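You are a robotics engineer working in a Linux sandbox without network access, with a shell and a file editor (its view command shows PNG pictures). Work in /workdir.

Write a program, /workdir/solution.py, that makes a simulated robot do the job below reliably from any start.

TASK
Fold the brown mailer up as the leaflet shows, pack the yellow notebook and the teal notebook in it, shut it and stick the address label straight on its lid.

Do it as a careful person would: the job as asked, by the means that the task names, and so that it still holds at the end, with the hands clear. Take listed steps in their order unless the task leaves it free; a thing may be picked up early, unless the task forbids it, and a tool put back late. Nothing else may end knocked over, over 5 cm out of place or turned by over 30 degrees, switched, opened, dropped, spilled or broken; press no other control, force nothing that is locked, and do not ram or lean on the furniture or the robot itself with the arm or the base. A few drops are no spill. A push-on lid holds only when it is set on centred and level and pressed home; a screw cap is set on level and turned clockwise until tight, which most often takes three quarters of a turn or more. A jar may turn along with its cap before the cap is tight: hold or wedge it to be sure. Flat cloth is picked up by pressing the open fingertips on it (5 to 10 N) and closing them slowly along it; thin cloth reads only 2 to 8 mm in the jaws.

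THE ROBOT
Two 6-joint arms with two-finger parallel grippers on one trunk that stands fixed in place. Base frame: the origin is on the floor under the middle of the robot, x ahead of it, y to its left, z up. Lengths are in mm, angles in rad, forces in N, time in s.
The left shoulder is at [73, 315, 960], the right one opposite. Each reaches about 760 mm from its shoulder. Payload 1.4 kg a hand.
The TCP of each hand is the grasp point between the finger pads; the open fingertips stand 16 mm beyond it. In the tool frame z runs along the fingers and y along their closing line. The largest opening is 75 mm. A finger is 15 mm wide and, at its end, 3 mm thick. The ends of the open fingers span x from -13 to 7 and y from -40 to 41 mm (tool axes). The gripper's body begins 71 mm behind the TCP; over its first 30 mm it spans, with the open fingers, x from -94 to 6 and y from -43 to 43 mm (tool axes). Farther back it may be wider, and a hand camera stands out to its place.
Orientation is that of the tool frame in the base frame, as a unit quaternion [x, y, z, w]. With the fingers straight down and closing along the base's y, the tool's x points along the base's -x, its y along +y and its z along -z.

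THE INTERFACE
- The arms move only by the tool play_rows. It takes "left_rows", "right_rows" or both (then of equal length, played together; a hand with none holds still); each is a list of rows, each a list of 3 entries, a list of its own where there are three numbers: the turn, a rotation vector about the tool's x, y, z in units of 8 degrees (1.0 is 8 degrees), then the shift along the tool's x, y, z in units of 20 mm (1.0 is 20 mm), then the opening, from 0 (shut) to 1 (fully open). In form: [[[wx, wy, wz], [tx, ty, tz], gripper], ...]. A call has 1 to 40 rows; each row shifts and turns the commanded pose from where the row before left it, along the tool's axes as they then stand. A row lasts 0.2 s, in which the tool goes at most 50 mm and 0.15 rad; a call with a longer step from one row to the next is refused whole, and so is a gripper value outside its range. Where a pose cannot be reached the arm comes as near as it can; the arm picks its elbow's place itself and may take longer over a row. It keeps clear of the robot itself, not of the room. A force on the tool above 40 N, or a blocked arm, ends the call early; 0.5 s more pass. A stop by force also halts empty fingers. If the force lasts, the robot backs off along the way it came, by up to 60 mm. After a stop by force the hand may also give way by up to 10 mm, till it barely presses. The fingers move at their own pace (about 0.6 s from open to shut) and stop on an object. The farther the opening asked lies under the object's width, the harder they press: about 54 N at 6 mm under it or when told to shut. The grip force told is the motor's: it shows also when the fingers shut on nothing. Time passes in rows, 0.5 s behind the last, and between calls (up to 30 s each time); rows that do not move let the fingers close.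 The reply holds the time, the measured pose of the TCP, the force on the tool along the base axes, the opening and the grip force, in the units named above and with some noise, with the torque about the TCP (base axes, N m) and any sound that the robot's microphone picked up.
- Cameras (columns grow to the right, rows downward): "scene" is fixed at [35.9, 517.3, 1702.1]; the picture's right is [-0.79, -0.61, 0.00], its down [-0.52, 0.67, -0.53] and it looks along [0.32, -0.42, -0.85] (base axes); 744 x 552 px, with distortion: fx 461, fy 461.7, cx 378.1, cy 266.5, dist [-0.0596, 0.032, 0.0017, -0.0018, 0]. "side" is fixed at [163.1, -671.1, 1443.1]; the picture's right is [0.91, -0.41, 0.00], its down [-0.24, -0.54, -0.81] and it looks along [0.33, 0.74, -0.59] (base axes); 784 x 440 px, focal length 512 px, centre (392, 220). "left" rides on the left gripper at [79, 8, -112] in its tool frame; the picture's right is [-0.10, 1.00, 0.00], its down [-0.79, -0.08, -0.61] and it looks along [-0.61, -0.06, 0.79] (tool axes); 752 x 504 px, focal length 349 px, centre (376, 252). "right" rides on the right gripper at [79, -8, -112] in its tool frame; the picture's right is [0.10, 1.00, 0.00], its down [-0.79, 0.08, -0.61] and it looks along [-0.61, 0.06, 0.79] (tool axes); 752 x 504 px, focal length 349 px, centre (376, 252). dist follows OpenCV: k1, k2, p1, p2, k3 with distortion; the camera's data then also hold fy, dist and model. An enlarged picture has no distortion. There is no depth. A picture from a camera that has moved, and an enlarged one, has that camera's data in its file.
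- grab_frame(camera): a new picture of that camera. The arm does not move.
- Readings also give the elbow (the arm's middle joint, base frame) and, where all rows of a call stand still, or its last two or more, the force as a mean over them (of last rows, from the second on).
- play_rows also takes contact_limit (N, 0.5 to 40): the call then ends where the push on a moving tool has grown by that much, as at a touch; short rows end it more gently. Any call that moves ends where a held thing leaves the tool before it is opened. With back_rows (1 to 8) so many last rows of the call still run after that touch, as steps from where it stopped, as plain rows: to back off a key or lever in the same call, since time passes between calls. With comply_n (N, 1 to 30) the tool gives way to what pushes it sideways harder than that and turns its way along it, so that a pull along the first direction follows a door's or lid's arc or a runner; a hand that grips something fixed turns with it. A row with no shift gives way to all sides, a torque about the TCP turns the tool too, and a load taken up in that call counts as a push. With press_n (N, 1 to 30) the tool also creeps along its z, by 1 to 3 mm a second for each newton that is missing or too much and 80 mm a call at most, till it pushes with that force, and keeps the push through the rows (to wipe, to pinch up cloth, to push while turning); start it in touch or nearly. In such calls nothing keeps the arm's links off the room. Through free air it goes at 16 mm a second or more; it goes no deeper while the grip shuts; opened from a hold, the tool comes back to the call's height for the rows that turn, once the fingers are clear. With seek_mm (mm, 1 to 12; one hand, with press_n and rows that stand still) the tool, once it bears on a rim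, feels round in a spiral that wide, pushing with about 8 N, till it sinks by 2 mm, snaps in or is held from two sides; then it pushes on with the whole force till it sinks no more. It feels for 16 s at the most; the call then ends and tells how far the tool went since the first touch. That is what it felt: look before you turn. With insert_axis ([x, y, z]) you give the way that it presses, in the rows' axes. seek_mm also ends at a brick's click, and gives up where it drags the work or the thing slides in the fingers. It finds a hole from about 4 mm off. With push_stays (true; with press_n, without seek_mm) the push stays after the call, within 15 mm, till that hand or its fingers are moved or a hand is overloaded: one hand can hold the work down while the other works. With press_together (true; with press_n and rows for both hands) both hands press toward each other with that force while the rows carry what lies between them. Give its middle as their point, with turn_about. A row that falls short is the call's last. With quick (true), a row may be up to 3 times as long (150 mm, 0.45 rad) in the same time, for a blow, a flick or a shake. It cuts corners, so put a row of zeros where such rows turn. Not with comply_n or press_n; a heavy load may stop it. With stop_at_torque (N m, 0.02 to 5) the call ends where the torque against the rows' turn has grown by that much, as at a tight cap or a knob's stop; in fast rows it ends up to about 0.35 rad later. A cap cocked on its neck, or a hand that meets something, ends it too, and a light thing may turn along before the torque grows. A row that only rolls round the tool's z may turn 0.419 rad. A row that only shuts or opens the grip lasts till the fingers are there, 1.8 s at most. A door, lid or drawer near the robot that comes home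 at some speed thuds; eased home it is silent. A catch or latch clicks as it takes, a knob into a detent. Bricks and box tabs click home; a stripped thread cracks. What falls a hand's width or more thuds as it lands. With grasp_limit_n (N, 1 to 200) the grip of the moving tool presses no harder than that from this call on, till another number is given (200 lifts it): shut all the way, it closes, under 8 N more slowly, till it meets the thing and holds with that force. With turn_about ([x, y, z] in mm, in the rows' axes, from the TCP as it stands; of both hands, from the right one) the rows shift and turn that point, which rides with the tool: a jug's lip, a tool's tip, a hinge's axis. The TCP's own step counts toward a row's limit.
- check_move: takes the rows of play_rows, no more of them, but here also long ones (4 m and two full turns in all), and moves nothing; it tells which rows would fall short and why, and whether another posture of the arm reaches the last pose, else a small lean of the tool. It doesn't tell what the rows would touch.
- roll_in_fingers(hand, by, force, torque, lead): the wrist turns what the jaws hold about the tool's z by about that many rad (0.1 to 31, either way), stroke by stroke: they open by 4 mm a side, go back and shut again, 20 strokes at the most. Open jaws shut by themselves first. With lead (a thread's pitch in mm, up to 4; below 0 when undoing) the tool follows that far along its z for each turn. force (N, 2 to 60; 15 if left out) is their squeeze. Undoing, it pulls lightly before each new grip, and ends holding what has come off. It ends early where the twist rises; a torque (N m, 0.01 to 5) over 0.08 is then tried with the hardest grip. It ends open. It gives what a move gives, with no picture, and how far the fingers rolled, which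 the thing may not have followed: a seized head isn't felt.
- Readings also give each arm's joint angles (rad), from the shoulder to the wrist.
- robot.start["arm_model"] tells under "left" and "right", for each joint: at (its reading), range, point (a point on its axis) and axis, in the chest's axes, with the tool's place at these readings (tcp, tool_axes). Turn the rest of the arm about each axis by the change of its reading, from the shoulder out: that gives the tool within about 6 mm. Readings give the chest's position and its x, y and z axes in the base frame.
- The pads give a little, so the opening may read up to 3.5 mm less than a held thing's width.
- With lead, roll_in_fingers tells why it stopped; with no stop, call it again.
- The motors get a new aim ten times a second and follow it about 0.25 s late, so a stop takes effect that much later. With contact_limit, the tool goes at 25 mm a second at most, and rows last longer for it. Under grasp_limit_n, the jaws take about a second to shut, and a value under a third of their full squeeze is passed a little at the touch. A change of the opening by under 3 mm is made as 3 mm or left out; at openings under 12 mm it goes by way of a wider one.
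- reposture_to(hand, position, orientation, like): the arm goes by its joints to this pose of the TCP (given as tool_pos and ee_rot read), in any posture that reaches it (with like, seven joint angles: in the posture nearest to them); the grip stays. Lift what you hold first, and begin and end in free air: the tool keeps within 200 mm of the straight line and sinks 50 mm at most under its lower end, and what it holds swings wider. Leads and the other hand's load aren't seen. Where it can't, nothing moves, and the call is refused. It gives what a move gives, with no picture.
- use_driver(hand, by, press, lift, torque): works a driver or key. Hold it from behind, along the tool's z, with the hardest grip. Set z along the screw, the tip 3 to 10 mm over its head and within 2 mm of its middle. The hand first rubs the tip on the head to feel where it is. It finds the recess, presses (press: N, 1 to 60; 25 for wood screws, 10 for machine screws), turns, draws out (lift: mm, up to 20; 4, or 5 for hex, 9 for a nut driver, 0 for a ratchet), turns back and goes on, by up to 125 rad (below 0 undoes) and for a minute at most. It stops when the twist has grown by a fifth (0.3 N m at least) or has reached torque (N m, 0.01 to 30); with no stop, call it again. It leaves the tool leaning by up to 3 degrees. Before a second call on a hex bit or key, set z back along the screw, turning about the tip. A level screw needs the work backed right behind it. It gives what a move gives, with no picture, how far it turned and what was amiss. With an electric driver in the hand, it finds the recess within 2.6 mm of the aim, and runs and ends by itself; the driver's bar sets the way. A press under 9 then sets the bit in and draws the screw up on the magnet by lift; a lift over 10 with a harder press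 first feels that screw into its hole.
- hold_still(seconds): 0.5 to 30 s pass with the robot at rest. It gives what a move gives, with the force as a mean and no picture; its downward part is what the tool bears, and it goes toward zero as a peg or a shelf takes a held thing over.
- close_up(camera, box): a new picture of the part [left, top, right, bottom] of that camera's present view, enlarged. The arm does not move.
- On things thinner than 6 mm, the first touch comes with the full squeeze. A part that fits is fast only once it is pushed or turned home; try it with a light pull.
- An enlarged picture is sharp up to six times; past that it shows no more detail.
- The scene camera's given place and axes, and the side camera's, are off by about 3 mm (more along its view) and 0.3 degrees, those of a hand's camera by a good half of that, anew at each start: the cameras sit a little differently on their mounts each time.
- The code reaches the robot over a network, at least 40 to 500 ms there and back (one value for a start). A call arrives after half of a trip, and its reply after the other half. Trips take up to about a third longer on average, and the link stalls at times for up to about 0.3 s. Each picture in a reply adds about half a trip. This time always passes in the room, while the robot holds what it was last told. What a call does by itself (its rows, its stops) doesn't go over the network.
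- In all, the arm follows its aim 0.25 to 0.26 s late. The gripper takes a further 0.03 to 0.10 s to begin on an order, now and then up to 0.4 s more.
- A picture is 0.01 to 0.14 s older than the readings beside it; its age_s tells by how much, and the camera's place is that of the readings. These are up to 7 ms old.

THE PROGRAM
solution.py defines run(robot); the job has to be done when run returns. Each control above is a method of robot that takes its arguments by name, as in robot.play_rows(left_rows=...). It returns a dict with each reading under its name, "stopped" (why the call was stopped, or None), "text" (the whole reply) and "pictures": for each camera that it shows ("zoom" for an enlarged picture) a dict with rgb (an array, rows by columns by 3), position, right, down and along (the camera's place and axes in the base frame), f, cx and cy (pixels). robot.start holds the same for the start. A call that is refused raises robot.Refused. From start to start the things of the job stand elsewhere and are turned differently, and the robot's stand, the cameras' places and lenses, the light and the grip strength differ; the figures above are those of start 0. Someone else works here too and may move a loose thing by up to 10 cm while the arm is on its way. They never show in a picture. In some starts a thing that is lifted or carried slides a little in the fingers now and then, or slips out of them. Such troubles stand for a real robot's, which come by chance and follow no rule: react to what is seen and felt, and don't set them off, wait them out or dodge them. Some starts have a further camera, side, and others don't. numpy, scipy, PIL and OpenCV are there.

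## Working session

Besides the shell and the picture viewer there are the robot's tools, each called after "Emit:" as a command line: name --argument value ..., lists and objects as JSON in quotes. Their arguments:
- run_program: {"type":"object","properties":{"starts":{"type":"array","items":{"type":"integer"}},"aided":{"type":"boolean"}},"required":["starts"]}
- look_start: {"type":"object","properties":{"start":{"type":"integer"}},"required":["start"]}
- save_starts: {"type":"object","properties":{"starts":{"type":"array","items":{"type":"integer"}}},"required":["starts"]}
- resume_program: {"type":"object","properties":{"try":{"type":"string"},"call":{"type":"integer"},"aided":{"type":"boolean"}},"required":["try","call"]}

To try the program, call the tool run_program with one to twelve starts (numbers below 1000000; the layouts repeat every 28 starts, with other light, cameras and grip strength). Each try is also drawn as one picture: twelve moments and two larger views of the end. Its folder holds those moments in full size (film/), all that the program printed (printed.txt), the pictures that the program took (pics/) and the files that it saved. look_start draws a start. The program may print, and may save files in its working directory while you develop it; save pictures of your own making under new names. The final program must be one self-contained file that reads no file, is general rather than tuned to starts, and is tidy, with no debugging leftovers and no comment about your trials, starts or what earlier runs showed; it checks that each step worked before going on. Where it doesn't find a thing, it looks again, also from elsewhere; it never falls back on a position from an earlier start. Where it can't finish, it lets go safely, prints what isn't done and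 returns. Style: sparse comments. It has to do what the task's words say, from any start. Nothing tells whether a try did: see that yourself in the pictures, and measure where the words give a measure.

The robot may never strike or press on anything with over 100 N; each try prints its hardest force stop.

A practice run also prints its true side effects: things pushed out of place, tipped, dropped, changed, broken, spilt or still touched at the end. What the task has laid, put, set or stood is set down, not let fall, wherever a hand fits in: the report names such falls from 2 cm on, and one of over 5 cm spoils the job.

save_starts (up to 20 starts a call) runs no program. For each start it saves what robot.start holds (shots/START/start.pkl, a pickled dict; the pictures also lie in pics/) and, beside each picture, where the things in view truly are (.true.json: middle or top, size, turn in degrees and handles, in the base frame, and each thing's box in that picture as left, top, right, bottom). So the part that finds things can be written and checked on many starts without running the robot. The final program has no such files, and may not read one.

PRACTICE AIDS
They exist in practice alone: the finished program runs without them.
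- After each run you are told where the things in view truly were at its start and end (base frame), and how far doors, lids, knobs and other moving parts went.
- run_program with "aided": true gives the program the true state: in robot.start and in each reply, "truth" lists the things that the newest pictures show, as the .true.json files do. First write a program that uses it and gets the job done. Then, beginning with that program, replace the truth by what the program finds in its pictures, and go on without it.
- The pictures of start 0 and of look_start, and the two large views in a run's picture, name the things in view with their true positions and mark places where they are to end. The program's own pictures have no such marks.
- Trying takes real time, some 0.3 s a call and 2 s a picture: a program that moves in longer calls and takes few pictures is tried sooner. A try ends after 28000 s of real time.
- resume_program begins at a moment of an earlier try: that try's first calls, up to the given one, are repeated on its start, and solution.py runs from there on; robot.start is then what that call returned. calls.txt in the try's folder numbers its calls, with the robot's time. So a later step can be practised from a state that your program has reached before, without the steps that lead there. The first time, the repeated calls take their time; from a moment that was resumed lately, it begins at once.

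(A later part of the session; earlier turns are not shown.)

```bash
cd /workdir; cat model.py vis.py solid.py plan.py
```

```text
def _mirror(pts):
    return [(-x, y) for x, y in pts[::-1]]


def _panels():
    """name: (parent, a point of the crease, its axis, outline), in the flat blank's frame; z = 0 is mid card."""
    arc = [(82.5 - 22 + 22 * np.cos(a), 253 + 22 * np.sin(a)) for a in np.linspace(0, np.pi / 2, 5)]
    notch = [(11 * np.cos(a), -110.5 + 11 * np.sin(a)) for a in np.linspace(np.pi, 0, 7)]
    P = {'floor': (None, None, None, [(-98.2, -62.5), (98.2, -62.5), (98.2, 62.5), (-98.2, 62.5)]),
         'front': ('floor', (0, -62.5), -X, [(-95, -110.5)] + notch + [(95, -110.5), (95, -62.5), (-95, -62.5)]),
         'back': ('floor', (0, 62.5), X, [(-95, 62.5), (95, 62.5), (95, 110.5), (-95, 110.5)]),
         'lid': ('back', (0, 110.5), X, [(-87.3, 110.5), (87.3, 110.5), (87.3, 232), (-87.3, 232)]),
         'tuck': ('lid', (0, 232), X, [(-82.5, 232), (82.5, 232)] + arc + _mirror(arc))}
    ear = [(95, 65.7), (149.5, 65.7), (153.5, 69.7), (153.5, 93), (128.5, 106.5), (95, 109)]
    side = {'fear': ('front', 95, [(x, -y) for x, y in ear[::-1]]),
            'bear': ('back', 95, ear),
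            'outer': ('floor', 98.2, [(98.2, -64), (146.2, -64), (146.2, 64), (98.2, 64)]),
            'top': ('outer', 146.2, [(146.2, -60), (153, -60), (153, 60), (146.2, 60)]),
            'inner': ('top', 153, [(153, -59.7), (199.2, -57), (199.2, 57), (153, 59.7)]),
            'wing': ('lid', 87.3, [(87.3, 113), (94, 114.5), (101, 119.5), (110, 131), (119, 146.5), (126.4, 165),
                                   (126.4, 212), (87.3, 225.5)])}
    for s, tag in ((1, 'R'), (-1, 'L')):
        for name, (parent, x, pts) in side.items():
            P[name + tag] = (parent + tag if parent in side else parent, (s * x, 0), -s * Y, pts if s > 0 else _mirror(pts))
    return {k: (a, b and np.array([*b, 0.]), c, np.array([(x, y, 0.) for x, y in d])) for k, (a, b, c, d) in P.items()}


PANELS = _panels()


def panel_poses(B, angles):
    out = {}
    for name, (parent, point, axis, _) in PANELS.items():
        out[name] = B if parent is None else out[parent] @ hinge(point, axis, np.radians(angles.get(name, 0)))
    return out


def camera_pose(pic):
    U, _, V = np.linalg.svd(np.column_stack([pic['right'], pic['down'], pic['along']]))
    return pose(U @ V, pic['position'])


class View:
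    """One picture with its camera; T is the camera's pose (right, down, along)."""

    def __init__(self, pic, gain=None):
        self.rgb = np.asarray(pic['rgb'], np.float32)
        self.T = camera_pose(pic)
        self.f = np.array([pic['f'], pic.get('fy') or pic['f']])
        self.c = np.array([pic['cx'], pic['cy']]) - 0.5
        self.dist = pic.get('dist')
        self.h, self.w = self.rgb.shape[:2]
        self.gain = self.balance() if gain is None else gain
        self.rgb = self.rgb * self.gain.astype(np.float32)
        self.smooth = cv2.GaussianBlur(self.rgb, (0, 0), 0.7)
        self.warm, self.maps = self.smooth[..., 0] - self.smooth[..., 2], {}

    def balance(self):
        px = self.rgb[::4, ::4].reshape(-1, 3)
        hi, lo = px.max(1), px.min(1)
        grey = px[(hi - lo < 0.24 * hi) & (hi > 70) & (hi < 250)]
        if len(grey) < 200:
            return np.ones(3)
        grey = grey[grey[:, 1] >= np.percentile(grey[:, 1], 40)]
        return np.median(grey[:, 1:2] / grey, axis=0)

    def hide(self, parts):
        self.hidden = self.cover(parts, 4)

    def share(self, P):
        """How many of the points are in sight, as a share."""
        uv = self.project(P)
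        return np.mean(self.inside(uv, 6) & (sample(self.hidden, uv) < 0.01) & ((P - self.T[:3, 3]) @ self.T[:3, 2] > 60))

    def shows(self, colour):
        """Per pixel, from 1 where the colour shows to -1 where it doesn't; 0 behind the robot."""
        if colour not in self.maps:
            r, g, b = self.smooth.transpose(2, 0, 1)
            if colour == 'card':
                seen = 2.0 * ((r - b > 0.24 * r) & (r - b < 0.66 * r) & (g > 0.62 * r) & (g < 0.9 * r) & (r > 40)) - 1
            elif colour == 'teal':
                seen = ((np.minimum(g, 1.25 * b) - r) / (g + 15) - 0.2) / 0.1
            elif colour == 'yellow':
                seen = np.minimum((g - b) / (g + 15) - 0.46, 2 * (g / (r + 5) - 0.7)) / 0.1
            elif colour == 'white':
                seen = (b / (r + 5) - 0.76) / 0.18
            else:
                seen = (b / np.percentile(b[::4, ::4], 90) - 0.6) / 0.35
            self.maps[colour] = np.where(self.hidden > 0, 0, np.clip(seen, -1, 1)).astype(np.float32)
        return self.maps[colour]

    def cover(self, parts, pad):
        """Where the solids show in the picture."""
        mask = np.zeros((self.h, self.w), np.uint8)
        for solid, T in parts:
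            C = apply(inv(self.T) @ T, solid.points)
            C = C[C[:, 2] > 25]
            if len(C) > 2:
                cv2.fillConvexPoly(mask, cv2.convexHull(np.int32(C[:, :2] / C[:, 2:] * self.f + self.c)), 1)
        return cv2.dilate(mask, np.ones((2 * pad + 1, 2 * pad + 1))).astype(np.float32)

    def project(self, P, T=None):
        T = self.T if T is None else T
        C = (np.asarray(P, float) - T[:3, 3]) @ T[:3, :3]
        xy = C[..., :2] / np.maximum(C[..., 2:], 1)
        if self.dist is not None:
            k1, k2, p1, p2, k3 = self.dist
            x, y = xy[..., 0], xy[..., 1]
            r2 = x * x + y * y
            g = 1 + k1 * r2 + k2 * r2 ** 2 + k3 * r2 ** 3
            xy = np.stack([x * g + 2 * p1 * x * y + p2 * (r2 + 2 * x * x), y * g + p1 * (r2 + 2 * y * y) + 2 * p2 * x * y], -1)
        return xy * self.f + self.c

    def inside(self, uv, pad=0):
        return (uv[..., 0] >= pad) & (uv[..., 0] < self.w - 1 - pad) & (uv[..., 1] >= pad) & (uv[..., 1] < self.h - 1 - pad)


def sample(image, uv, border=0):
    uv = np.clip(uv, -1e4, 1e4).astype(np.float32)
    flat = uv.reshape(-1, uv.shape[-2], 2) if uv.ndim > 2 else uv[None]
    out = cv2.remap(image.astype(np.float32), flat[..., 0], flat[..., 1], cv2.INTER_LINEAR, borderValue=(border,) * 4)
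    return out.reshape(uv.shape[:-1] + image.shape[2:])


def nudge(T, d):
    """T turned by d[:3] (rad) and shifted by d[3:] (mm), both in its own axes."""
    return T @ pose(rot(d[:3]), d[3:])


def solve(residual, x, steps, prior=None, scale=1.0, rounds=3):
    """Robust Gauss-Newton; prior is (mean, sigma). Returns the estimate and its information matrix."""
    x = np.array(x, float)
    mean, sigma = prior if prior is not None else (x.copy(), np.asarray(steps) * 1e4)
    for _ in range(rounds):
        r = residual(x)
        J = np.column_stack([(residual(x + e * s) - r) / s for e, s in zip(np.eye(len(x)), steps)])
        w = 1 / (1 + (r / scale) ** 2) ** 2 / scale ** 2
        H = J.T @ (J * w[:, None]) + np.diag(1 / np.asarray(sigma) ** 2)
        x -= np.linalg.solve(H, J.T @ (w * r) + (x - mean) / np.asarray(sigma) ** 2)
    return x, H


def _cut_edges(step=4.0):
    """Points on the cut edges of each panel, with the outward direction there."""
    out = {}
    for name, (_, _, _, poly) in PANELS.items():
        pts, nrm = [], []
        for a, b in zip(poly, np.roll(poly, -1, 0)):
            L = np.linalg.norm(b - a)
            n = np.cross((b - a) / L, Z)
            k = max(1, int(L / step))
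            for p in a + (b - a) * (np.arange(k)[:, None] + 0.5) / k:
                probe = tuple((p + 0.6 * n)[:2])
                if all(cv2.pointPolygonTest(o[3][:, :2].astype(np.float32), probe, False) < 0 for o in PANELS.values()):
                    pts.append(p)
                    nrm.append(n)
        out[name] = (np.reshape(pts, (-1, 3)), np.reshape(nrm, (-1, 3)))
    return out


CUT = _cut_edges()


def _flat_outline():
    P = np.vstack([c[0] for c in CUT.values()])
    N = np.vstack([c[1] for c in CUT.values()])
    ax, ay = np.abs(P[:, 0]), np.abs(P[:, 1])
    keep = ~((ax < 150) & (ay > 61) & (ay < 67)) & ~((ax > 198) & (np.abs(ay - 33) < 14))
    return P[keep] + 1.5 * Z, N[keep]


FLAT, FLAT_OUT = _flat_outline()


def find_edges(view, signal, uv, normal, reach, least):
    """Offsets along the normals (px) of the steepest fall of signal, and whether there is one."""
    t = np.arange(-reach - 1, reach + 1.1, 0.5 if reach < 8 else 1.0)
    line = uv[:, None] + t[None, :, None] * normal[:, None]
    v = sample(signal, line)
    fall = (v[:, :-2] - v[:, 2:]) / (t[2] - t[0])
    fall[(sample(view.hidden, line[:, 1:-1], 1) > 0.01)] = 0
    i = np.argmax(fall * (1 - 0.5 * (t[1:-1] / (reach + 1)) ** 2), 1).clip(1, fall.shape[1] - 2)
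    k = np.arange(len(uv))
    a, b, c = fall[k, i - 1], fall[k, i], fall[k, i + 1]
    shift = np.clip((a - c) / np.minimum(a - 2 * b + c, -1e-6) / 2, -1, 1)
    return t[1:-1][i] + shift * (t[1] - t[0]), (b > least) & (a != 0) & (c != 0)


class Solid:
    """A convex body: its faces, and points along its edges."""

    def __init__(self, corners, step=9.0):
        corners = np.asarray(corners, float)
        hull = ConvexHull(corners)
        self.corners = corners[hull.vertices]
        self.faces = np.unique(np.round(hull.equations, 4), axis=0)
        points = [self.corners]
        for i, (tri, near) in enumerate(zip(hull.simplices, hull.neighbors)):
            for k, j in enumerate(near):
                if j > i and hull.equations[i, :3] @ hull.equations[j, :3] < 0.999:
                    a, b = corners[np.delete(tri, k)]
                    points.append(np.linspace(a, b, int(np.linalg.norm(b - a) / step) + 2)[1:-1])
        self.points = np.vstack(points)
        self.centre = (corners.min(0) + corners.max(0)) / 2
        self.radius = np.linalg.norm(corners - self.centre, axis=1).max()

    def distance(self, P):
        return (P @ self.faces[:, :3].T + self.faces[:, 3]).max(-1)


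def block(xs, ys, zs, step=14.0):
    return Solid([(x, y, z) for x in xs for y in ys for z in zs], step)


def drum(a, b, r):
    a, b = np.array(a, float), np.array(b, float)
    u = unit(np.cross(b - a, [0.3, 0.5, 0.8]))
    v = np.cross(unit(b - a), u)
    return Solid([p + r * (u * np.cos(t) + v * np.sin(t)) for p in (a, b) for t in np.arange(10) * np.pi / 5], 25)


def _finger(s):
    cuts = [(16, -6, 3.0), (-12, -31, 6.5), (-45, -64, 20.5), (-56, -93, 23.5), (-70, -93, 23.5)]
    return [Solid([(x, s * y, z) for z, x0, t in pair for x in (x0, 6.5) for y in (0, t)], 5 + 3 * i)
            for i, pair in enumerate(zip(cuts, cuts[1:]))]


FINGERS = {s: _finger(s) for s in (1, -1)}
PALM = [block((-94, 6.5), (-43, 43), (-92, -64)), drum((-44, 0, -92), (-44, 0, -200), 31), block((-94, -70), (-15, 15), (-111, -92))]
CAMERA = {s: [block((70, 101), (8 * s - 13, 8 * s + 13), (-139, -106)), block((-16, 72), (8 * s - 6, 8 * s + 6), (-131, -119))] for s in (1, -1)}
WRIST = [drum((280, 0, 250), (358, 0, 250), 36), drum((265, -38, 324), (265, 38, 324), 36), block((265, 345), (-32, 32), (260, 345), 25)]
FOREARM = block((10, 250), (-32, 32), (285, 358), 25)
UPPER_ARM = [block((-15, 55), (-35, 35), (0, 264), 40), drum((20, -64, 264), (20, 64, 264), 58), drum((20, -55, 0), (20, 55, 0), 60)]


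def hand_solids(arm, T, opening, q=None, whole=False):
    """The hand at true pose T, with its wrist and forearm, as (solid, pose) pairs."""
    parts = [(f, T @ pose(None, [0, s * 37.5 * opening, 0])) for s in (1, -1) for f in FINGERS[s]]
    parts += [(p, T) for p in PALM + CAMERA[arm.s]]
    links = arm.links(arm.ik(T)[0] if q is None else q)
    at = pose(None, arm.base)
    parts += [(w, links[3] @ at) for w in WRIST] + [(FOREARM, links[2] @ at)]
    return parts + [(u, links[1] @ at) for u in UPPER_ARM if whole]


def gap(first, second, far=40.0):
    """About the least distance between two sets of (solid, pose); far if it is more than that."""
    if not first or not second:
        return far
    ca, cb = (np.array([T[:3, :3] @ s.centre + T[:3, 3] for s, T in parts]) for parts in (first, second))
    apart = np.linalg.norm(ca[:, None] - cb, axis=2) - np.add.outer([s.radius for s, _ in first], [s.radius for s, _ in second])
    for k in np.argsort(apart, axis=None):
        i, j = divmod(k, len(second))
        if apart[i, j] >= far:
            break
        (a, A), (b, B) = first[i], second[j]
        D = inv(B) @ A
        far = min(far, b.distance(apply(D, a.points)).min(), a.distance(apply(inv(D), b.points)).min())
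    return far


def corners(parts):
    return np.vstack([apply(T, solid.corners) for solid, T in parts])


def lowest(parts):
    return corners(parts)[:, 2].min()


CARD = {k: Solid([p + d * Z for p in v[3] for d in (-1.5, 1.5)], 6) for k, v in PANELS.items()}


def card_solids(B, angles, skip=()):
    return [(CARD[k], T) for k, T in panel_poses(B, angles).items() if k not in skip]


STAND = [(block((-100, 160), (-420, 420), (833, 893), 30), np.eye(4))]


def optimise(score, lo, hi, tries, enough):
    """Random search for the best score within bounds."""
    lo, hi = np.array(lo, float), np.array(hi, float)
    best = (score((lo + hi) / 2), (lo + hi) / 2)
    for k in range(2 * tries):
        if best[0] >= enough:
            break
        if k < tries:
            x = lo + (hi - lo) * RANDOM.random(len(lo))
        else:
            x = np.clip(best[1] + (hi - lo) * RANDOM.normal(size=len(lo)) * 0.15 * (2.1 - k / tries), lo, hi)
        best = max(best, (score(x), x), key=lambda pair: pair[0])
    return best


class Mover(Rig):
    """A rig that knows what stands around it and finds free ways."""

    def __init__(self, robot):
        super().__init__(robot)
        self.things = {'stand': STAND}
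        self.floor, self.rim, self.depth = TABLE + 105, 0.0, 640.0  # bounds that hold until the table has been seen

    def body(self, hand, q=None, opening=None):
        arm = self[hand]
        q = arm.q if q is None else q
        q = q + arm.sag(q)
        T = arm.true(q)
        return hand_solids(arm, T, arm.grip if opening is None else opening, q + arm.errors[:6], True) + [(s, T @ P) for s, P in arm.load]

    def around(self, hand):
        return sum(self.things.values(), []), self.body(other(hand))

    def room(self, hand, q, opening, around, far=30.0):
        parts, (things, mate) = self.body(hand, q, opening), around
        moving = parts[:17] + parts[20:]
        points = corners(moving)
        return min(gap(moving, things + mate, far), gap(parts[:13] + mate, parts[17:20], far), points[:, 2].min() - self.floor, self.depth - points[:, 0].max())

    def way_to(self, hand, T, opening, margin=14.0, narrows=0.0):
        """Joint angles along a free way from here to T, or None; it may be as tight as its ends for a stretch of narrows."""
        arm, around = self[hand], self.around(hand)
        ends = [arm.q, arm.joints_for(T)]
        near = [min(margin, self.room(hand, q, opening, around) - 1) for q in ends]
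        reach = np.array([450, 400, 300, 200, 180, 100])

        def free(a, b):
            n = int(np.abs(b - a) @ reach / 22) + 1
            for k in sorted(range(1, n + 1), key=lambda k: -(k & -k)):
                q = a + (b - a) * k / n
                need = min([margin] + [m + max(0, np.abs(q - e) @ reach - narrows) / 12 for m, e in zip(near, ends)])
                if self.room(hand, q, opening, around, margin) < need:
                    return False
            return True

        if free(*ends):
            return ends
        trees = [[[q]] for q in ends]
        for k in range(700):
            mine, theirs = trees[k % 2], trees[1 - k % 2]
            way = mine[RANDOM.integers(len(mine))]
            lift = pose(None, (RANDOM.normal(size=3) * 0.5 + Z) * RANDOM.uniform(20, 150))
            q = arm.ik(lift @ arm.fk(way[-1]))[0] + RANDOM.normal(size=6) * RANDOM.choice([0, 20, 60]) / reach
            q = np.clip(q + (ends[1 - k % 2] - q) * RANDOM.random(6) * (k % 3 == 2), arm.LO + 0.1, arm.HI - 0.1)
            if q[2] < 0.45 or abs(arm.fk(q)[1, 3]) > 500 or not free(way[-1], q):
                continue
            mine.append(way + [q])
            for rest in sorted(theirs, key=lambda w: np.abs(w[-1] - q) @ reach)[:3]:
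                if free(q, rest[-1]):
                    way = (mine[-1] + rest[::-1])[::-1 if k % 2 else 1]
                    for i in range(len(way) - 2, 0, -1):
                        if free(way[i - 1], way[i + 1]):
                            del way[i]
                    return way

    def travel(self, hand, T, opening=None, rest=1, pace=1.0):
        arm = self[hand]
        opening = arm.grip if opening is None else opening
        widest = max(opening, arm.grip)
        way = self.way_to(hand, T, widest) or self.way_to(hand, T, widest, 12, 250) or self.way_to(hand, T, opening, 5, 250)
        if way is None:
            raise Stuck(f'the {hand} hand finds no free way')
        plan = []
        for a, b in zip(way, way[1:]):
            poses = [arm.fk(a + (b - a) * s) for s in np.linspace(0, 1, 9)]
            steps = [inv(A) @ B for A, B in zip(poses, poses[1:])]
            n = int(8 / pace * max(max(np.linalg.norm(D[:3, 3]) / 34, np.linalg.norm(rotvec(D[:3, :3])) / 0.12) for D in steps)) + 1
            plan += [(a + (b - a) * min(k / n, 1), opening, np.zeros(3)) for k in range(1, n + 2)]
        arm.goal = T
        self.drive({hand: plan}, 4 if arm.unsure else max(rest - 1, 0))
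        if arm.unsure:  # after a stop, the command shows only in where the arm comes to rest in free air
            print('resync', hand, (arm.fk(arm.q + arm.DRAG * arm.way) - arm.cmd)[:3, 3])  #DEV
            arm.cmd, arm.unsure = arm.fk(arm.q + arm.DRAG * arm.way), False
            self.drive({hand: plan[-1:]}, rest)

    def bodies(self, hand, station=None):
        """The arm as it truly stands at a station (or now), and as it is commanded there."""
        arm = self[hand]
        if station is None:
            return self.body(hand), hand_solids(arm, arm.cmd, arm.grip, whole=True)
        T, opening, push = station
        q = arm.joints_for(T)
        return self.body(hand, q, opening), hand_solids(arm, arm.command(q, push, 0), opening, whole=True)

    def clearance(self, hand, station, mate, card, far=20.0):
        """The least of the room around the hand and its reach to spare (both about in mm)."""
        far = min(far, 100 * self[hand].slack(station[0]))
        if far < 0:
            return far - 30
        if station[2][2] < -3:
            far = min(far, apply(station[0], TIP)[0] - self.rim - 6)
        real, told = self.bodies(hand, station)
        things = [part for name, parts in self.things.items() if name != 'mailer' for part in parts]
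        for first, second in ((real[:17] + real[20:], things + mate[0]), (told[:19], mate[1][:19]), (told[:17], STAND), (told[:13], told[17:20])):
            far = min(far, gap(first, second, max(far, 1)))
        far = min(far, 5 + 2 * gap(real[:17], card, max(far / 2 - 2.5, 1)))
        twist = np.linalg.norm(rotvec(real[8][1][:3, :3].T @ told[8][1][:3, :3]))
        return min(far, lowest(real[8:17]) - TABLE + 5, 200 * (0.42 - twist))

    def fit(self, hand, make, best, spread):
        """make(*numbers) gives (station, the other arm, card to keep clear of) for moments of a move. Finds numbers near the best that leave room."""
        best, spread, top = np.array(best, float), np.array(spread, float), [-np.inf]

        def score(x):
            cost, room = 3 * np.linalg.norm((x - best) / np.maximum(spread, 1e-9)), 20
            for moment in make(*x):
                room = min(room, self.clearance(hand, *moment, max(room, 1)))
                if room - cost < top[0]:
                    break
            top[0] = max(top[0], room - cost)
            return room - cost

        for tries in (120, 400):
            top[0] = -np.inf
            mark, x = optimise(score, best - spread, best + spread, tries, 17.5)
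            room = min(self.clearance(hand, *moment) for moment in make(*x))
            if not -5 < room <= 5:
                break
        print('fit', hand, x, round(room, 1))  #DEV
        return mark if room > 5 else -np.inf, x

    def choose(self, hand, make, best, spread):
        mark, x = self.fit(hand, make, best, spread)
        if mark == -np.inf:
            raise Stuck(f'there is no room for the {hand} hand')
        return x

    def either(self, make, best, spread, hands=HANDS):
        """Like choose, for a move of one hand alone; make gives (station, card). Parks the other hand and returns the better one too."""
        found = {}
        for h in hands:
            mate = self.bodies(other(h), (self.home(other(h)), 1, 0 * Z))
            found[h] = self.fit(h, lambda *x: [(s, mate, card) for s, card in make(*x)], best, spread)
            if found[h][0] >= 17.5:
                break
        hand = max(found, key=lambda h: found[h][0])
        if found[hand][0] == -np.inf:
            raise Stuck('there is no room for a hand')
        self.park(other(hand))
        return hand, found[hand][1]

    def home(self, hand):
        return pose(aim([0.3, 0, -1], -X), [290, 370 * self[hand].s, 1010])

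    def park(self, hand):
        if np.abs(self[hand].true() - self.home(hand)).max() > 15:
            self.travel(hand, self.home(hand))

    def clear(self):
        for hand in sorted(HANDS, key=lambda h: -self[h].true()[2, 3]):
            self.park(hand)
```

```bash
cd /workdir; cat track.py
```

```text
NAMES = list(PANELS)
CORNER = np.array([-215.0, -125.0])


def _chart():
    """The number of the panel at each half millimetre of the flat blank."""
    chart = np.full((840, 860), 255, np.uint8)
    for i, (*_, outline) in enumerate(PANELS.values()):
        cv2.fillPoly(chart, [np.int32((outline[:, :2] - CORNER) * 32 - 8)], i, shift=4)
    return chart


CHART = _chart()


def charted(P, chart=CHART):
    ij = np.clip((P[..., :2] - CORNER) * 2, 0, [859, 839]).astype(int)
    return chart[ij[..., 1], ij[..., 0]]


def _rims(step=5.0):
    """Points on the cut edges and creases: panel, place, outward direction, and whether it is a crease."""
    rows = []
    for i, (parent, point, axis, outline) in enumerate(PANELS.values()):
        for a, b in zip(outline, np.roll(outline, -1, 0)):
            n, out = max(1, round(np.linalg.norm(b - a) / step)), np.cross(unit(b - a), Z)
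            for p in a + (b - a) * (np.arange(n)[:, None] + 0.5) / n:
                if charted(p + out) == 255 and not (abs(p[0]) > 198 and abs(abs(p[1]) - 33) < 14):
                    rows.append([i, *p, *out, 0])
                elif parent and np.linalg.norm(np.cross(p - point, axis)) < 0.1:
                    rows += [[i, *p, *out, s] for s in (1, -1)]
    rows = np.array(rows)
    return rows[:, 0].astype(int), rows[:, 1:4], rows[:, 4:7], rows[:, 7]


def _lineage():
    """Which panels each crease carries."""
    carries = np.eye(len(NAMES), dtype=bool)
    for i, (parent, *_) in enumerate(PANELS.values()):
        if parent:
            carries[:, i] |= carries[:, NAMES.index(parent)]
    return carries


RIM_PANEL, RIM, RIM_OUT, RIM_CREASE = _rims()
CARRIES = _lineage()


def stacked(B, angles):
    return np.array(list(panel_poses(B, angles).values()))


def dot(a, b):
    return np.einsum('...i,...i->...', a, b)


def first_hit(poses, eye, P):
    """How far before each point the ray from the eye meets card (mm); -inf if it meets none."""
    R = poses[:, :3, :3]
    start, ways = np.einsum('kji,kj->ki', R, eye - poses[:, :3, 3])[:, None], (P - eye) @ R
    t = -start[..., 2] / np.where(np.abs(ways[..., 2]) < 1e-6, 1e-6, ways[..., 2])
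    met = (charted(start + t[..., None] * ways) == np.arange(len(R))[:, None]) & (t > 0)
    return (1 - np.where(met, t, np.inf).min(0)) * np.linalg.norm(P - eye, axis=1)


def shown_edges(view, T, poses, panels):
    """Edges at which the card's colour ends in a view: panel, place, direction across, and both in the picture."""
    keep = panels[RIM_PANEL]
    panel, crease, eye = RIM_PANEL[keep], RIM_CREASE[keep], T[:3, 3]
    R = poses[panel, :3, :3]
    P, out, normal = np.einsum('nij,nj->ni', R, RIM[keep]) + poses[panel, :3, 3], np.einsum('nij,nj->ni', R, RIM_OUT[keep]), R[:, :, 2]
    across = np.cross(np.cross(normal, out), P - eye)
    slant = np.linalg.norm(across, axis=1) / np.linalg.norm(P - eye, axis=1)
    across *= (np.where(crease != 0, crease, np.where(dot(across, out) < 0, -1, 1)) / np.linalg.norm(across, axis=1))[:, None]
    face = 1.5 * normal * np.sign(dot(eye - P, normal))[:, None]
    band = np.where((crease == 0) & (dot(eye - P, out) > 0), 2 * np.abs(dot(face, across)), 0)
    near = np.where((crease != 0)[:, None], P + 1.5 * across, P + face)
    own, inside, beyond = first_hit(poses, eye, np.vstack([near, near - 3 * across, near + (band[:, None] + 2.5) * across])).reshape(3, -1)
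    free = (own < 2) & (beyond < 2) & (slant > 0.35)
    falls, rises = free & (inside > -np.inf) & ((beyond == -np.inf) | (band > 1.5)), free & (beyond > -np.inf) & (band > 1.5)
    panel, Q, across = np.r_[panel[falls], panel[rises]], np.vstack([near[falls], (P - face)[rises]]), np.vstack([across[falls], -across[rises]])
    uv = view.project(Q, T)
    step = view.project(Q + across, T) - uv
    seen = view.inside(uv, 4) & ((Q - eye) @ T[:3, 2] > 60)
    if seen.any():
        seen &= sample(view.hidden, uv, 1) < 0.01
    return panel[seen], Q[seen], across[seen], uv[seen], step[seen]


def steps_in_colour(view, uv, step, reach):
    """Where the card's colour falls most near each edge point (mm across), and by what share."""
    scale = np.linalg.norm(step, axis=1)[:, None, None]
    t = np.linspace(-reach, reach, 2 * int(min(reach * 2, 14)) + 1)
    line, half = uv[:, None] + t[:, None] * step[:, None], step[:, None] / scale * np.maximum(1.1, scale * max(0.8, t[1] - t[0]))
    before, after = sample(view.warm, line - half), sample(view.warm, line + half)
    fall = np.where((sample(view.hidden, line, 1) < 0.01) & (before < 150), before - after, 0)
    k, i = np.arange(len(uv)), np.argmax(fall * (1 - 0.5 * (t / reach) ** 2), 1).clip(1, len(t) - 2)
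    a, b, c = fall[k, i - 1], fall[k, i], fall[k, i + 1]
    return t[i] + np.clip((a - c) / np.minimum(a - 2 * b + c, -1e-6) / 2, -1, 1) * (t[1] - t[0]), b / (np.abs(before[k, i]) + 25)


def rates(poses, panel, Q, across):
    """How edge points move across with the mailer's x, y and turn and with each crease (per mm or degree)."""
    points = np.array([apply(T, 0 * Z if p[1] is None else p[1]) for T, p in zip(poses, PANELS.values())])
    axes = np.array([T[:3, :3] @ (Z if p[2] is None else p[2]) for T, p in zip(poses, PANELS.values())])
    turns = dot(np.cross(axes, Q[:, None] - points), across[:, None]) * CARRIES[:, panel].T
    return np.c_[across[:, :2], np.radians(turns)]


def system(view, poses, panel, Q, across, step):
    """The rates of edge points with the state and with the camera's turn and shift, and their noise."""
    camera = -np.c_[np.cross(Q - view.T[:3, 3], across), across]
    return rates(poses, panel, Q, across), camera, np.hypot(0.6, 0.5 / np.linalg.norm(step, axis=1))


class Tracker:
    """Fits the mailer's place and creases to the edges in some views. The state is x, y, yaw and the creases, in mm and degrees."""
    WOBBLE = np.array([0.003] * 3 + [0.8] * 3)

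    def __init__(self, views, state, sigma, covered=()):
        self.views, self.mean, self.sigma, self.state = views, state.copy(), sigma, state.copy()
        self.nudges, self.spread = np.zeros((len(views), 6)), np.diag(sigma ** 2)
        self.panels = np.array([name not in covered for name in NAMES])

    @staticmethod
    def pack(B, angles):
        return np.r_[B[:2, 3], np.degrees(yaw_of(B)), [angles[name] for name in NAMES[1:]]]

    @staticmethod
    def unpack(state):
        return flat_pose(*state[:2], np.radians(state[2])), dict(zip(NAMES[1:], state[3:]))

    def edges(self, state, panels=True):
        poses = stacked(*self.unpack(state))
        for k, view in enumerate(self.views):
            T = pose(rot(self.nudges[k, :3]) @ view.T[:3, :3], view.T[:3, 3] + self.nudges[k, 3:])
            found = shown_edges(view, T, poses, self.panels & panels)
            if len(found[0]):
                yield k, view, poses, found

    def foresee(self, view):
        """How many edge points a further view would show, and the variances of the state with it."""
        poses = stacked(*self.unpack(self.state))
        panel, Q, across, _, step = shown_edges(view, view.T, poses, self.panels)
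        *parts, noise = system(view, poses, panel, Q, across, step)
        J, n = np.hstack(parts) / (3 * noise[:, None]), len(self.state)
        H = J.T @ J + np.diag(np.r_[np.zeros(n), self.WOBBLE ** -2.0])
        H[:n, :n] += np.linalg.inv(self.spread)
        return len(Q), np.diag(np.linalg.inv(H))[:n]

    def fit(self, reaches, panels=True):
        """Leaves the covariance of the state, and per panel the edge points looked for and found."""
        n = len(self.state)
        prior = np.r_[self.sigma, np.tile(self.WOBBLE, len(self.views))] ** -2.0
        for reach in reaches:
            rows, misses, noises = [np.zeros((0, len(prior)))], [[]], [[]]
            self.sought, self.found = np.zeros((2, len(NAMES)))
            for k, view, poses, (panel, Q, across, uv, step) in self.edges(self.state, panels):
                miss, share = steps_in_colour(view, uv, step, reach)
                J, ok = np.zeros((len(Q), len(prior))), share > 0.13
                J[:, :n], J[:, n + 6 * k:n + 6 * k + 6], noise = system(view, poses, panel, Q, across, step)
                rows, misses, noises = rows + [J[ok]], misses + [miss[ok]], noises + [noise[ok]]
                self.sought += np.bincount(panel, minlength=len(NAMES))
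                self.found += np.bincount(panel[ok & (np.abs(miss) < 1.8 * noise)], minlength=len(NAMES))
            J, miss, noise = np.vstack(rows), np.concatenate(misses), np.concatenate(noises)
            off, change = np.r_[self.state - self.mean, self.nudges.ravel()], np.zeros(len(prior))
            for width in (0.7 * reach, 0.5 * reach, 0.35 * reach, 0.35 * reach):
                weight = 0.25 / noise ** 2 / (1 + ((miss - J @ change) / np.maximum(width, 1.5 * noise)) ** 2) ** 2
                H = J.T @ (J * weight[:, None]) + np.diag(prior)
                change = np.linalg.solve(H, J.T @ (weight * miss) - prior * off)
            self.state += change[:n]
            self.nudges += change[n:].reshape(-1, 6)
        self.spread = np.linalg.inv(H)[:n, :n]

    def agreement(self, state, panels):
        """Edge points found less those missed, plus the card-coloured area that the state explains."""
        total, poses = 0.0, stacked(*self.unpack(state))
        for _, view, _, (_, _, _, uv, step) in self.edges(state, panels):
            total += (np.clip(steps_in_colour(view, uv, step, 2.0)[1] / 0.3, 0, 1) - 0.45).sum()
        for view in self.views:
            seen = view.shows('card')[::4, ::4]
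            mask = np.zeros(seen.shape, np.uint8)
            for T, (*_, outline) in zip(poses, PANELS.values()):
                cv2.fillPoly(mask, [np.int32(np.clip(view.project(apply(T, outline)), -3000, 3000) * 4)], 1, shift=4)
            total += (mask * seen).sum() * (4 * np.linalg.norm(poses[0, :3, 3] - view.T[:3, 3]) / view.f[0]) ** 2 / 80
        return total

    def search(self, ranges):
        """Fits the panels that have stayed, then tries each loose crease over its range."""
        loose = [i for i, name in enumerate(NAMES) if name in ranges]
        self.fit((16, 10, 6, 4, 3), ~CARRIES[loose].any(0))
        for i in loose:
            later = [j for j in loose if j > i]
            panels = CARRIES[i] & ~CARRIES[later].any(0)
            length = max(np.linalg.norm(np.cross(RIM[panels[RIM_PANEL]] - PANELS[NAMES[i]][1], PANELS[NAMES[i]][2]), axis=1))
            tries = np.tile(self.state, (int(np.radians(np.ptp(ranges[NAMES[i]])) * length / 3.5) + 2, 1))
            tries[:, i + 2] = np.linspace(*ranges[NAMES[i]], len(tries))
            self.state = max(tries, key=lambda s: self.agreement(s, panels) - 0.5 * ((s[i + 2] - self.mean[i + 2]) / self.sigma[i + 2]) ** 2)
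            self.fit((4,), ~CARRIES[later].any(0))
        self.fit((6, 4, 3, 2.5, 2.5))
        return self.found.sum() / (self.sought.sum() + 20)


def plane(z, x=(-100, 1100), y=(-700, 700), mm=4.0):
    xs, ys = np.meshgrid(np.arange(*x, mm), np.arange(*y, mm))
    return np.stack([xs, ys, np.full(xs.shape, z)], -1)


def flat_pose(x, y, yaw):
    return pose(rot(Z * yaw), [x, y, TABLE + 1.5])


def yaw_of(T):
    return np.arctan2(T[1, 0], T[0, 0])


def patch(colour, sign, xs, ys, zs):
    """Marks: points above the table at which a colour is to show (sign 1) or not to show (-1)."""
    return [(colour, sign, np.array([(x, y, z - 1.5) for x in np.atleast_1d(xs) for y in np.atleast_1d(ys) for z in np.atleast_1d(zs)], float))]


def book_marks(colour, y=0.0, edge=4):
    xs, zs, ends = np.linspace(edge - 73, 73 - edge, 13), (44, 60, 76, 92), np.array([-73 - edge, 73 + edge])
    return patch(colour, 1, xs, y, zs) + patch(colour, -1, ends, y, zs) + patch(colour, -1, xs, y, 104 + edge) + patch(colour, -1, xs, [y - 14, y + 14], 124)


def flat_book_marks(colour, z):
    xs, ys = np.linspace(-68, 68, 12), np.linspace(-38, 38, 7)
    return patch(colour, 1, xs, ys, z) + patch(colour, -1, [-79, 79], ys, z) + patch(colour, -1, xs, [-53, 53], z)


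def label_marks(edge=3.0, z=75, ground='bright'):
    xs, ys, both = np.linspace(-26, 26, 14), np.linspace(-5, 38, 12), np.array([-1, 1])
    rim = patch(ground, 1, (30 - edge) * both, ys, z) + patch(ground, 1, xs, 42.5 - edge, z)
    return rim + patch(ground, -1, (30 + edge) * both, ys, z) + patch(ground, -1, xs, 42.5 + edge, z)


FEEDER_MARKS = (label_marks(4) + patch('bright', 1, [-26, 26], np.linspace(-38, -10, 8), 75) + patch('bright', 1, np.linspace(-20, 20, 6), np.linspace(-12, 30, 6), 75)
                + patch('bright', -1, [-48, 48], np.linspace(0, 88, 8), 75) + patch('bright', -1, np.linspace(-40, 40, 6), [65, 85], 75))


def mailer_marks(angles):
    poses = stacked(np.eye(4), angles)
    inner = plane(0, (-200, 204), (-108, 276), 12).reshape(-1, 3)
    inner = inner[charted(inner) < 255]
    rim = np.flatnonzero(RIM_CREASE == 0)[::2]
    moved = lambda panel, P: np.einsum('nij,nj->ni', poses[panel, :3, :3], P) + poses[panel, :3, 3]
    return [('card', 1, moved(charted(inner), inner)), ('card', -1, moved(RIM_PANEL[rim], RIM[rim] + 10 * RIM_OUT[rim]))]


def likeness(views, marks, T):
    """How well marks at a pose match: 1 for each view in which all do."""
    total = sum(sign * sample(view.shows(colour), view.project(apply(T, P))).sum() for view in views for colour, sign, P in marks)
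    return total / sum(len(P) for *_, P in marks)


def polish(views, marks, T, steps=(4, 2, 1), lift=0.0):
    """Climbs to the best likeness by turning and shifting in the marks' plane, and out of it with lift."""
    best, moves = likeness(views, marks, T), np.diag([0.02, 1, 1, lift])
    for step in steps:
        for _ in range(8):
            tries = [T @ pose(rot(Z * d[0]), d[1:]) for d in step * np.r_[moves, -moves]]
            score, k = max((likeness(views, marks, tried), k) for k, tried in enumerate(tries))
            if score <= best:
                break
            best, T = score, tries[k]
    return best, T


def locate(views, marks, yaws, around=(450, 0), span=(400, 680)):
    """The best pose on the table for marks, with its likeness; yaws are in degrees."""
    n, layers = int(max(np.hypot(*P[:, :2].T).max() for *_, P in marks) / 4) + 2, {}
    box = [(c - s - 4 * n, c + s + 4 * n + 1) for c, s in zip(around, np.broadcast_to(span, 2))]
    for colour, sign, P in marks:
        for level in np.unique(P[:, 2] // 16):
            layers.setdefault((colour, level), []).extend((*p, sign) for p in P[P[:, 2] // 16 == level])
    maps = []
    for (colour, _), rows in layers.items():
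        rows = np.array(rows)
        grid = plane(TABLE + 1.5 + rows[:, 2].mean(), *box)
        maps.append((rows, cv2.blur(sum(sample(view.shows(colour), view.project(grid)) for view in views), (2, 2), anchor=(0, 0))))
    best = (-np.inf, None)
    for yaw in np.radians(yaws):
        score = 0
        for rows, seen in maps:
            shape, ij = np.zeros((2 * n + 1, 2 * n + 1), np.float32), ((rows[:, :3] @ rot(Z * yaw).T)[:, :2] / 4 + n).astype(int)
            np.add.at(shape, (ij[:, 1], ij[:, 0]), rows[:, 3])
            score = score + cv2.matchTemplate(seen, shape, cv2.TM_CCORR)
        i, j = np.unravel_index(score.argmax(), score.shape)
        if score[i, j] > best[0]:
            best = (score[i, j], flat_pose(*grid[i + n, j + n, :2], yaw))
    return polish(views, marks, best[1])


def table_edge(views):
    """The x at which the table begins, from the views that don't show its front."""
    grid, votes = plane(TABLE, (150, 420), (-320, 320), 3), 0
    for view in views:
        seen = sample(view.shows('bright'), view.project(grid))
        steps = np.minimum(seen[:, 3:], -seen[:, :-3]).clip(0).sum(0)
        votes = votes + steps * np.where(view.T[0, 3] > grid[0, 3:, 0] - 30, 1, 0.2)
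    return grid[0, np.argmax(np.convolve(votes, [1, 2, 1], 'same')), 0] + 4.5
```

```bash
cd /workdir; cat sight.py
```

```text
def across(view, P, along, out, T=None):
    """Picture positions of edge points, with the edges' normals there that point to the side of out."""
    uv = view.project(P, T)
    t = view.project(P + along, T) - uv
    n = np.c_[t[:, 1], -t[:, 0]] / np.maximum(np.linalg.norm(t, axis=1, keepdims=True), 1e-6)
    return uv, n * np.where(((view.project(P + out, T) - uv) * n).sum(1, keepdims=True) < 0, -1, 1)


def match_outline(view, B, T, reach):
    """The flat blank's outline in a view: model points, where they show, and the normals."""
    out = FLAT_OUT @ B[:3, :3].T
    uv, n = across(view, apply(B, FLAT), np.cross(Z, out), out, T)
    shift, ok = find_edges(view, view.warm, uv, n, reach, 5 if view.f[0] < 600 else 3)
    ok &= view.inside(uv, 3)
    return FLAT[ok], (uv + shift[:, None] * n)[ok], n[ok]


def align(view, B, reaches):
    """Matches the outline while the camera is let go where the picture says."""
    T = view.T
    for reach in reaches:
        P, seen, n = match = match_outline(view, B, T, reach)
        if len(P) < 30:
            return None
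        miss = lambda d: ((view.project(apply(B, P), nudge(T, d)) - seen) * n).sum(1)
        d, _ = solve(miss, np.zeros(6), [1e-4] * 3 + [0.05] * 3, (np.zeros(6), [0.03] * 3 + [6] * 3), max(reach / 2, 1))
        good = (np.abs(miss(d)) < 1.2).sum()
        T = nudge(T, d)
    return match if good > max(60, 0.7 * len(P)) else None


class Eyes:
    """Takes pictures with true camera poses, and learns those poses from the flat blank."""

    def __init__(self, rig):
        self.rig, self.robot = rig, rig.robot
        self.whole = {c: View(p) for c, p in rig.robot.start['pictures'].items()}
        self.offsets = {c: np.eye(4) for c in self.whole if c not in HANDS}

    def shoot(self, camera, around=None, size=260.0):
        """A new view; of a fixed camera enlarged about a point, if one is given."""
        whole = self.whole[camera]
        if around is not None and camera not in HANDS:
            T = self.offsets[camera] @ whole.T
            half = np.minimum(max(size * whole.f[0] / np.linalg.norm(around - T[:3, 3]), 60) * np.array([1, 0.8]), [whole.w / 2, whole.h / 2])
            uv = np.clip(whole.project(around, T), half, [whole.w, whole.h] - half)
            view = View(self.robot.close_up(camera=camera, box=[int(v) for v in np.r_[uv - half, uv + half]])['pictures']['zoom'], whole.gain)
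        else:
            view = View(self.robot.grab_frame(camera=camera)['pictures'][camera])
        return self.mount(view, camera)

    def preview(self, camera, q=None):
        """A view without its picture: where the camera would be and what the robot would hide."""
        return self.mount(copy.copy(self.whole[camera]), camera, q)

    def mount(self, view, camera, q=None):
        rig = self.rig
        view.camera, view.told = camera, view.T
        if camera in HANDS:
            view.q = rig[camera].loaded() if q is None else q + rig[camera].sag(q)
        self.place(view)
        own = [] if camera not in HANDS else rig.body(camera, q, rig[camera].width / 75 if q is None else 0)
        view.hide(own[:9] + own[20:] + [part for h in HANDS if h != camera for part in rig.body(h, opening=rig[h].width / 75)])
        return view

    def place(self, view):
        view.T = self.rig[view.camera].camera(view.q) if view.camera in HANDS else self.offsets[view.camera] @ view.told

    def look_pose(self, hand, target, direction, distance, turn):
        """The tool pose from which the free part of the hand's picture shows the target."""
        R = aim(direction, [np.cos(turn), np.sin(turn), 0]) @ rot(Y * 0.33)
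        return pose(R, target - unit(direction) * distance - R @ self.rig[hand].mount[:3, 3])

    def outlooks(self, hand, target, count, distances, slant=0.9):
        """Free poses, with their joint angles, from which the hand's camera shows a target."""
        rig, arm, found = self.rig, self.rig[hand], []
        around = rig.around(hand)
        for _ in range(60 * count):
            way = np.r_[RANDOM.uniform(-slant, slant, 2), -1]
            T = self.look_pose(hand, target + RANDOM.uniform(-30, 30, 3) * [1, 1, 0], way, RANDOM.uniform(*distances), RANDOM.uniform(0, 2 * np.pi))
            if T[0, 3] < 570 and abs(T[1, 3]) < 470 and arm.slack(T) > 0.15 and rig.room(hand, arm.joints_for(T), 0, around) >= 25:
                found.append((arm.joints_for(T), T))
                if len(found) == count:
                    break
        return found

    def peek(self, hands, target, worth, views=(), distances=(220, 380)):
        """Takes a picture from where it is worth the most, and not from the direction of the views; worth judges a preview."""
        rig, options = self.rig, []
        for h in hands:
            for q, T in [(None, None)] + self.outlooks(h, target, 50 // len(hands), distances, 1.2):
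                view = self.preview(h, q)
                known = max([0.8] + [unit(view.T[:3, 3] - target) @ unit(v.T[:3, 3] - target) for v in views])
                options.append((worth(view) - 8 * known - (0 if q is None else 0.15 + 0.05 * np.abs(q - rig[h].q).sum()), h, T))
        for _, hand, T in sorted(options, key=lambda option: -option[0]):
            if T is None:
                break
            with contextlib.suppress(Stuck):
                rig.travel(hand, T, 0, rest=3)
                break
        return self.shoot(hand)

    def regard(self, hand, T, marks, views=(), normal=Z, distances=(190, 380)):
        """A picture of marks at a pose, fairly square to them."""
        P = apply(T, np.vstack([P for *_, P in marks]))

        def worth(view):
            way = view.T[:3, 3] - P.mean(0)
            return view.share(P) * (4 + 2 * min(abs(unit(way) @ T[:3, :3] @ normal), 0.85) - np.linalg.norm(way) / 300)

        return self.peek([hand], P.mean(0), worth, views, distances)

    def scan(self, hand, views=()):
        """A picture of the hand's half of the table."""
        P = plane(TABLE + 60, (280, 660), (-180, 181), 45).reshape(-1, 3) + 320 * self.rig[hand].s * Y
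        return self.peek([hand], P.mean(0), lambda view: 6 * view.share(P), views, (340, 480))

    def tour(self, hand, target, count):
        """Poses that show the target from postures as different as can be."""
        found, chosen = self.outlooks(hand, target, 70, (270, 400)), [(self.rig[hand].q, None)]
        for _ in range(min(count, len(found))):
            chosen.append(max(found, key=lambda f: min(np.linalg.norm((f[0] - c[0]) * [2, 2, 2, 1, 1, 0.7]) for c in chosen)))
        order, left = chosen[:1], chosen[1:]
        while left:
            order.append(left.pop(int(np.argmin([np.abs(c[0] - order[-1][0]).sum() for c in left]))))
        return [T for _, T in order[1:]]

    def fit_arm(self, hand, B, matches):
        arm = self.rig[hand]
        miss = lambda e: np.concatenate([((v.project(apply(B, P), arm.camera(v.q, e)) - seen) * n).sum(1) for v, (P, seen, n) in matches])
        for scale in (30, 6, 2):
            arm.errors, _ = solve(miss, arm.errors, arm.SIGMA * 1e-3, (np.zeros(18), arm.SIGMA), scale)

    def fit_all(self, B, matches):
        """Both arms' errors, the fixed cameras and the blank's pose together."""
        rig, cameras = self.rig, list(self.offsets)

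        def unpack(x):
            moves = {c: nudge(self.whole[c].T, x[39 + 6 * i:45 + 6 * i]) @ inv(self.whole[c].T) for i, c in enumerate(cameras)}
            return flat_pose(*x[36:39]), dict(zip(HANDS, (x[:18], x[18:36]))), moves

        def miss(x):
            B, errors, moves = unpack(x)
            at = lambda v: rig[v.camera].camera(v.q, errors[v.camera]) if v.camera in HANDS else moves[v.camera] @ v.told
            return np.concatenate([((v.project(apply(B, P), at(v)) - seen) * n).sum(1) for v, (P, seen, n) in matches])

        sigma = np.r_[Arm.SIGMA, Arm.SIGMA, 100, 100, 1, ([0.006] * 3 + [3, 3, 6]) * len(cameras)]
        mean = np.r_[np.zeros(36), B[:2, 3], yaw_of(B), np.zeros(6 * len(cameras))]
        x = np.r_[rig['left'].errors, rig['right'].errors, mean[36:]]
        for scale in (12, 3):
            x, _ = solve(miss, x, sigma * 1e-3, (mean, sigma), scale)
        B, errors, self.offsets = unpack(x)
        for h in HANDS:
            rig[h].errors, rig[h].goal = errors[h], None
        return B

    def find_blank(self):
        """The flat blank's rough pose, and the views that showed it."""
        self.rig.clear()
        views = [self.shoot(c) for c in self.whole]
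        for k in range(4):
            for T in self.tour(HANDS[k % 2], np.array([440, 0, TABLE]), min(k, 1)):
                self.rig.travel(HANDS[k % 2], T, 0, rest=3)
                views.append(self.shoot(HANDS[k % 2]))
                self.rig.park(HANDS[k % 2])
            score, B = locate(views, mailer_marks({}), np.arange(0, 360, 4), (450, 50), (250, 400))
            print('blank', score, B[:2, 3])  #DEV
            if score > 0.9:
                return B
        raise Stuck('the flat mailer is not in sight')

    def calibrate(self):
        """Returns the blank's pose and the views taken."""
        rig, B = self.rig, self.find_blank()
        middle, views, matches = apply(B, [0, 50, 0]), [], []
        for h in HANDS:
            mine = []
            for T in self.tour(h, middle, 9):
                for c in self.offsets:
                    shown = self.preview(c).share(apply(B, FLAT))
                    if shown > max([0.4] + [v.shown + 0.2 for v in views if v.camera == c]):
                        views.append(self.shoot(c, middle, 310))
                        views[-1].shown = shown
                        matches.append((views[-1], align(views[-1], B, (24, 16, 10, 6, 4, 3))))
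                        print('cal', c, round(shown, 2), matches[-1][1] and len(matches[-1][1][0]))  #DEV
                rig.travel(h, T, 0, rest=3)
                views.append(self.shoot(h))
                match = align(views[-1], B, (40, 30, 20, 12, 8, 5, 3, 2)[2 * (len(mine) > 2):])
                if match:
                    mine.append((views[-1], match))
                    self.fit_arm(h, B, mine)
            print('cal', h, [len(m[1][0]) for m in mine])  #DEV
            if len(mine) < 5:
                raise Stuck(f'the {h} camera does not show the mailer well enough')
            matches += mine
            rig.park(h)
        matches = [m for m in matches if m[1]]
        self.offsets = {c: T for c, T in self.offsets.items() if any(v.camera == c for v, _ in matches)}
        views = [v for v in views if v.camera in (*HANDS, *self.offsets)]
        for _ in range(2):
            B = self.fit_all(B, matches)
            for view in views:
                self.place(view)
            misses = np.array([np.median(np.abs(((v.project(apply(B, P)) - seen) * n).sum(1))) for v, (P, seen, n) in matches if len(P)])
            matches = [(v, match_outline(v, B, v.T, 3)) for v in views]
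        print('cal', B[:2, 3], np.degrees(yaw_of(B)), np.round(misses, 2).tolist())  #DEV
        if np.mean(misses > 1.2) > 0.2:
            raise Stuck('the pictures of the mailer do not agree')
        return B, views
```

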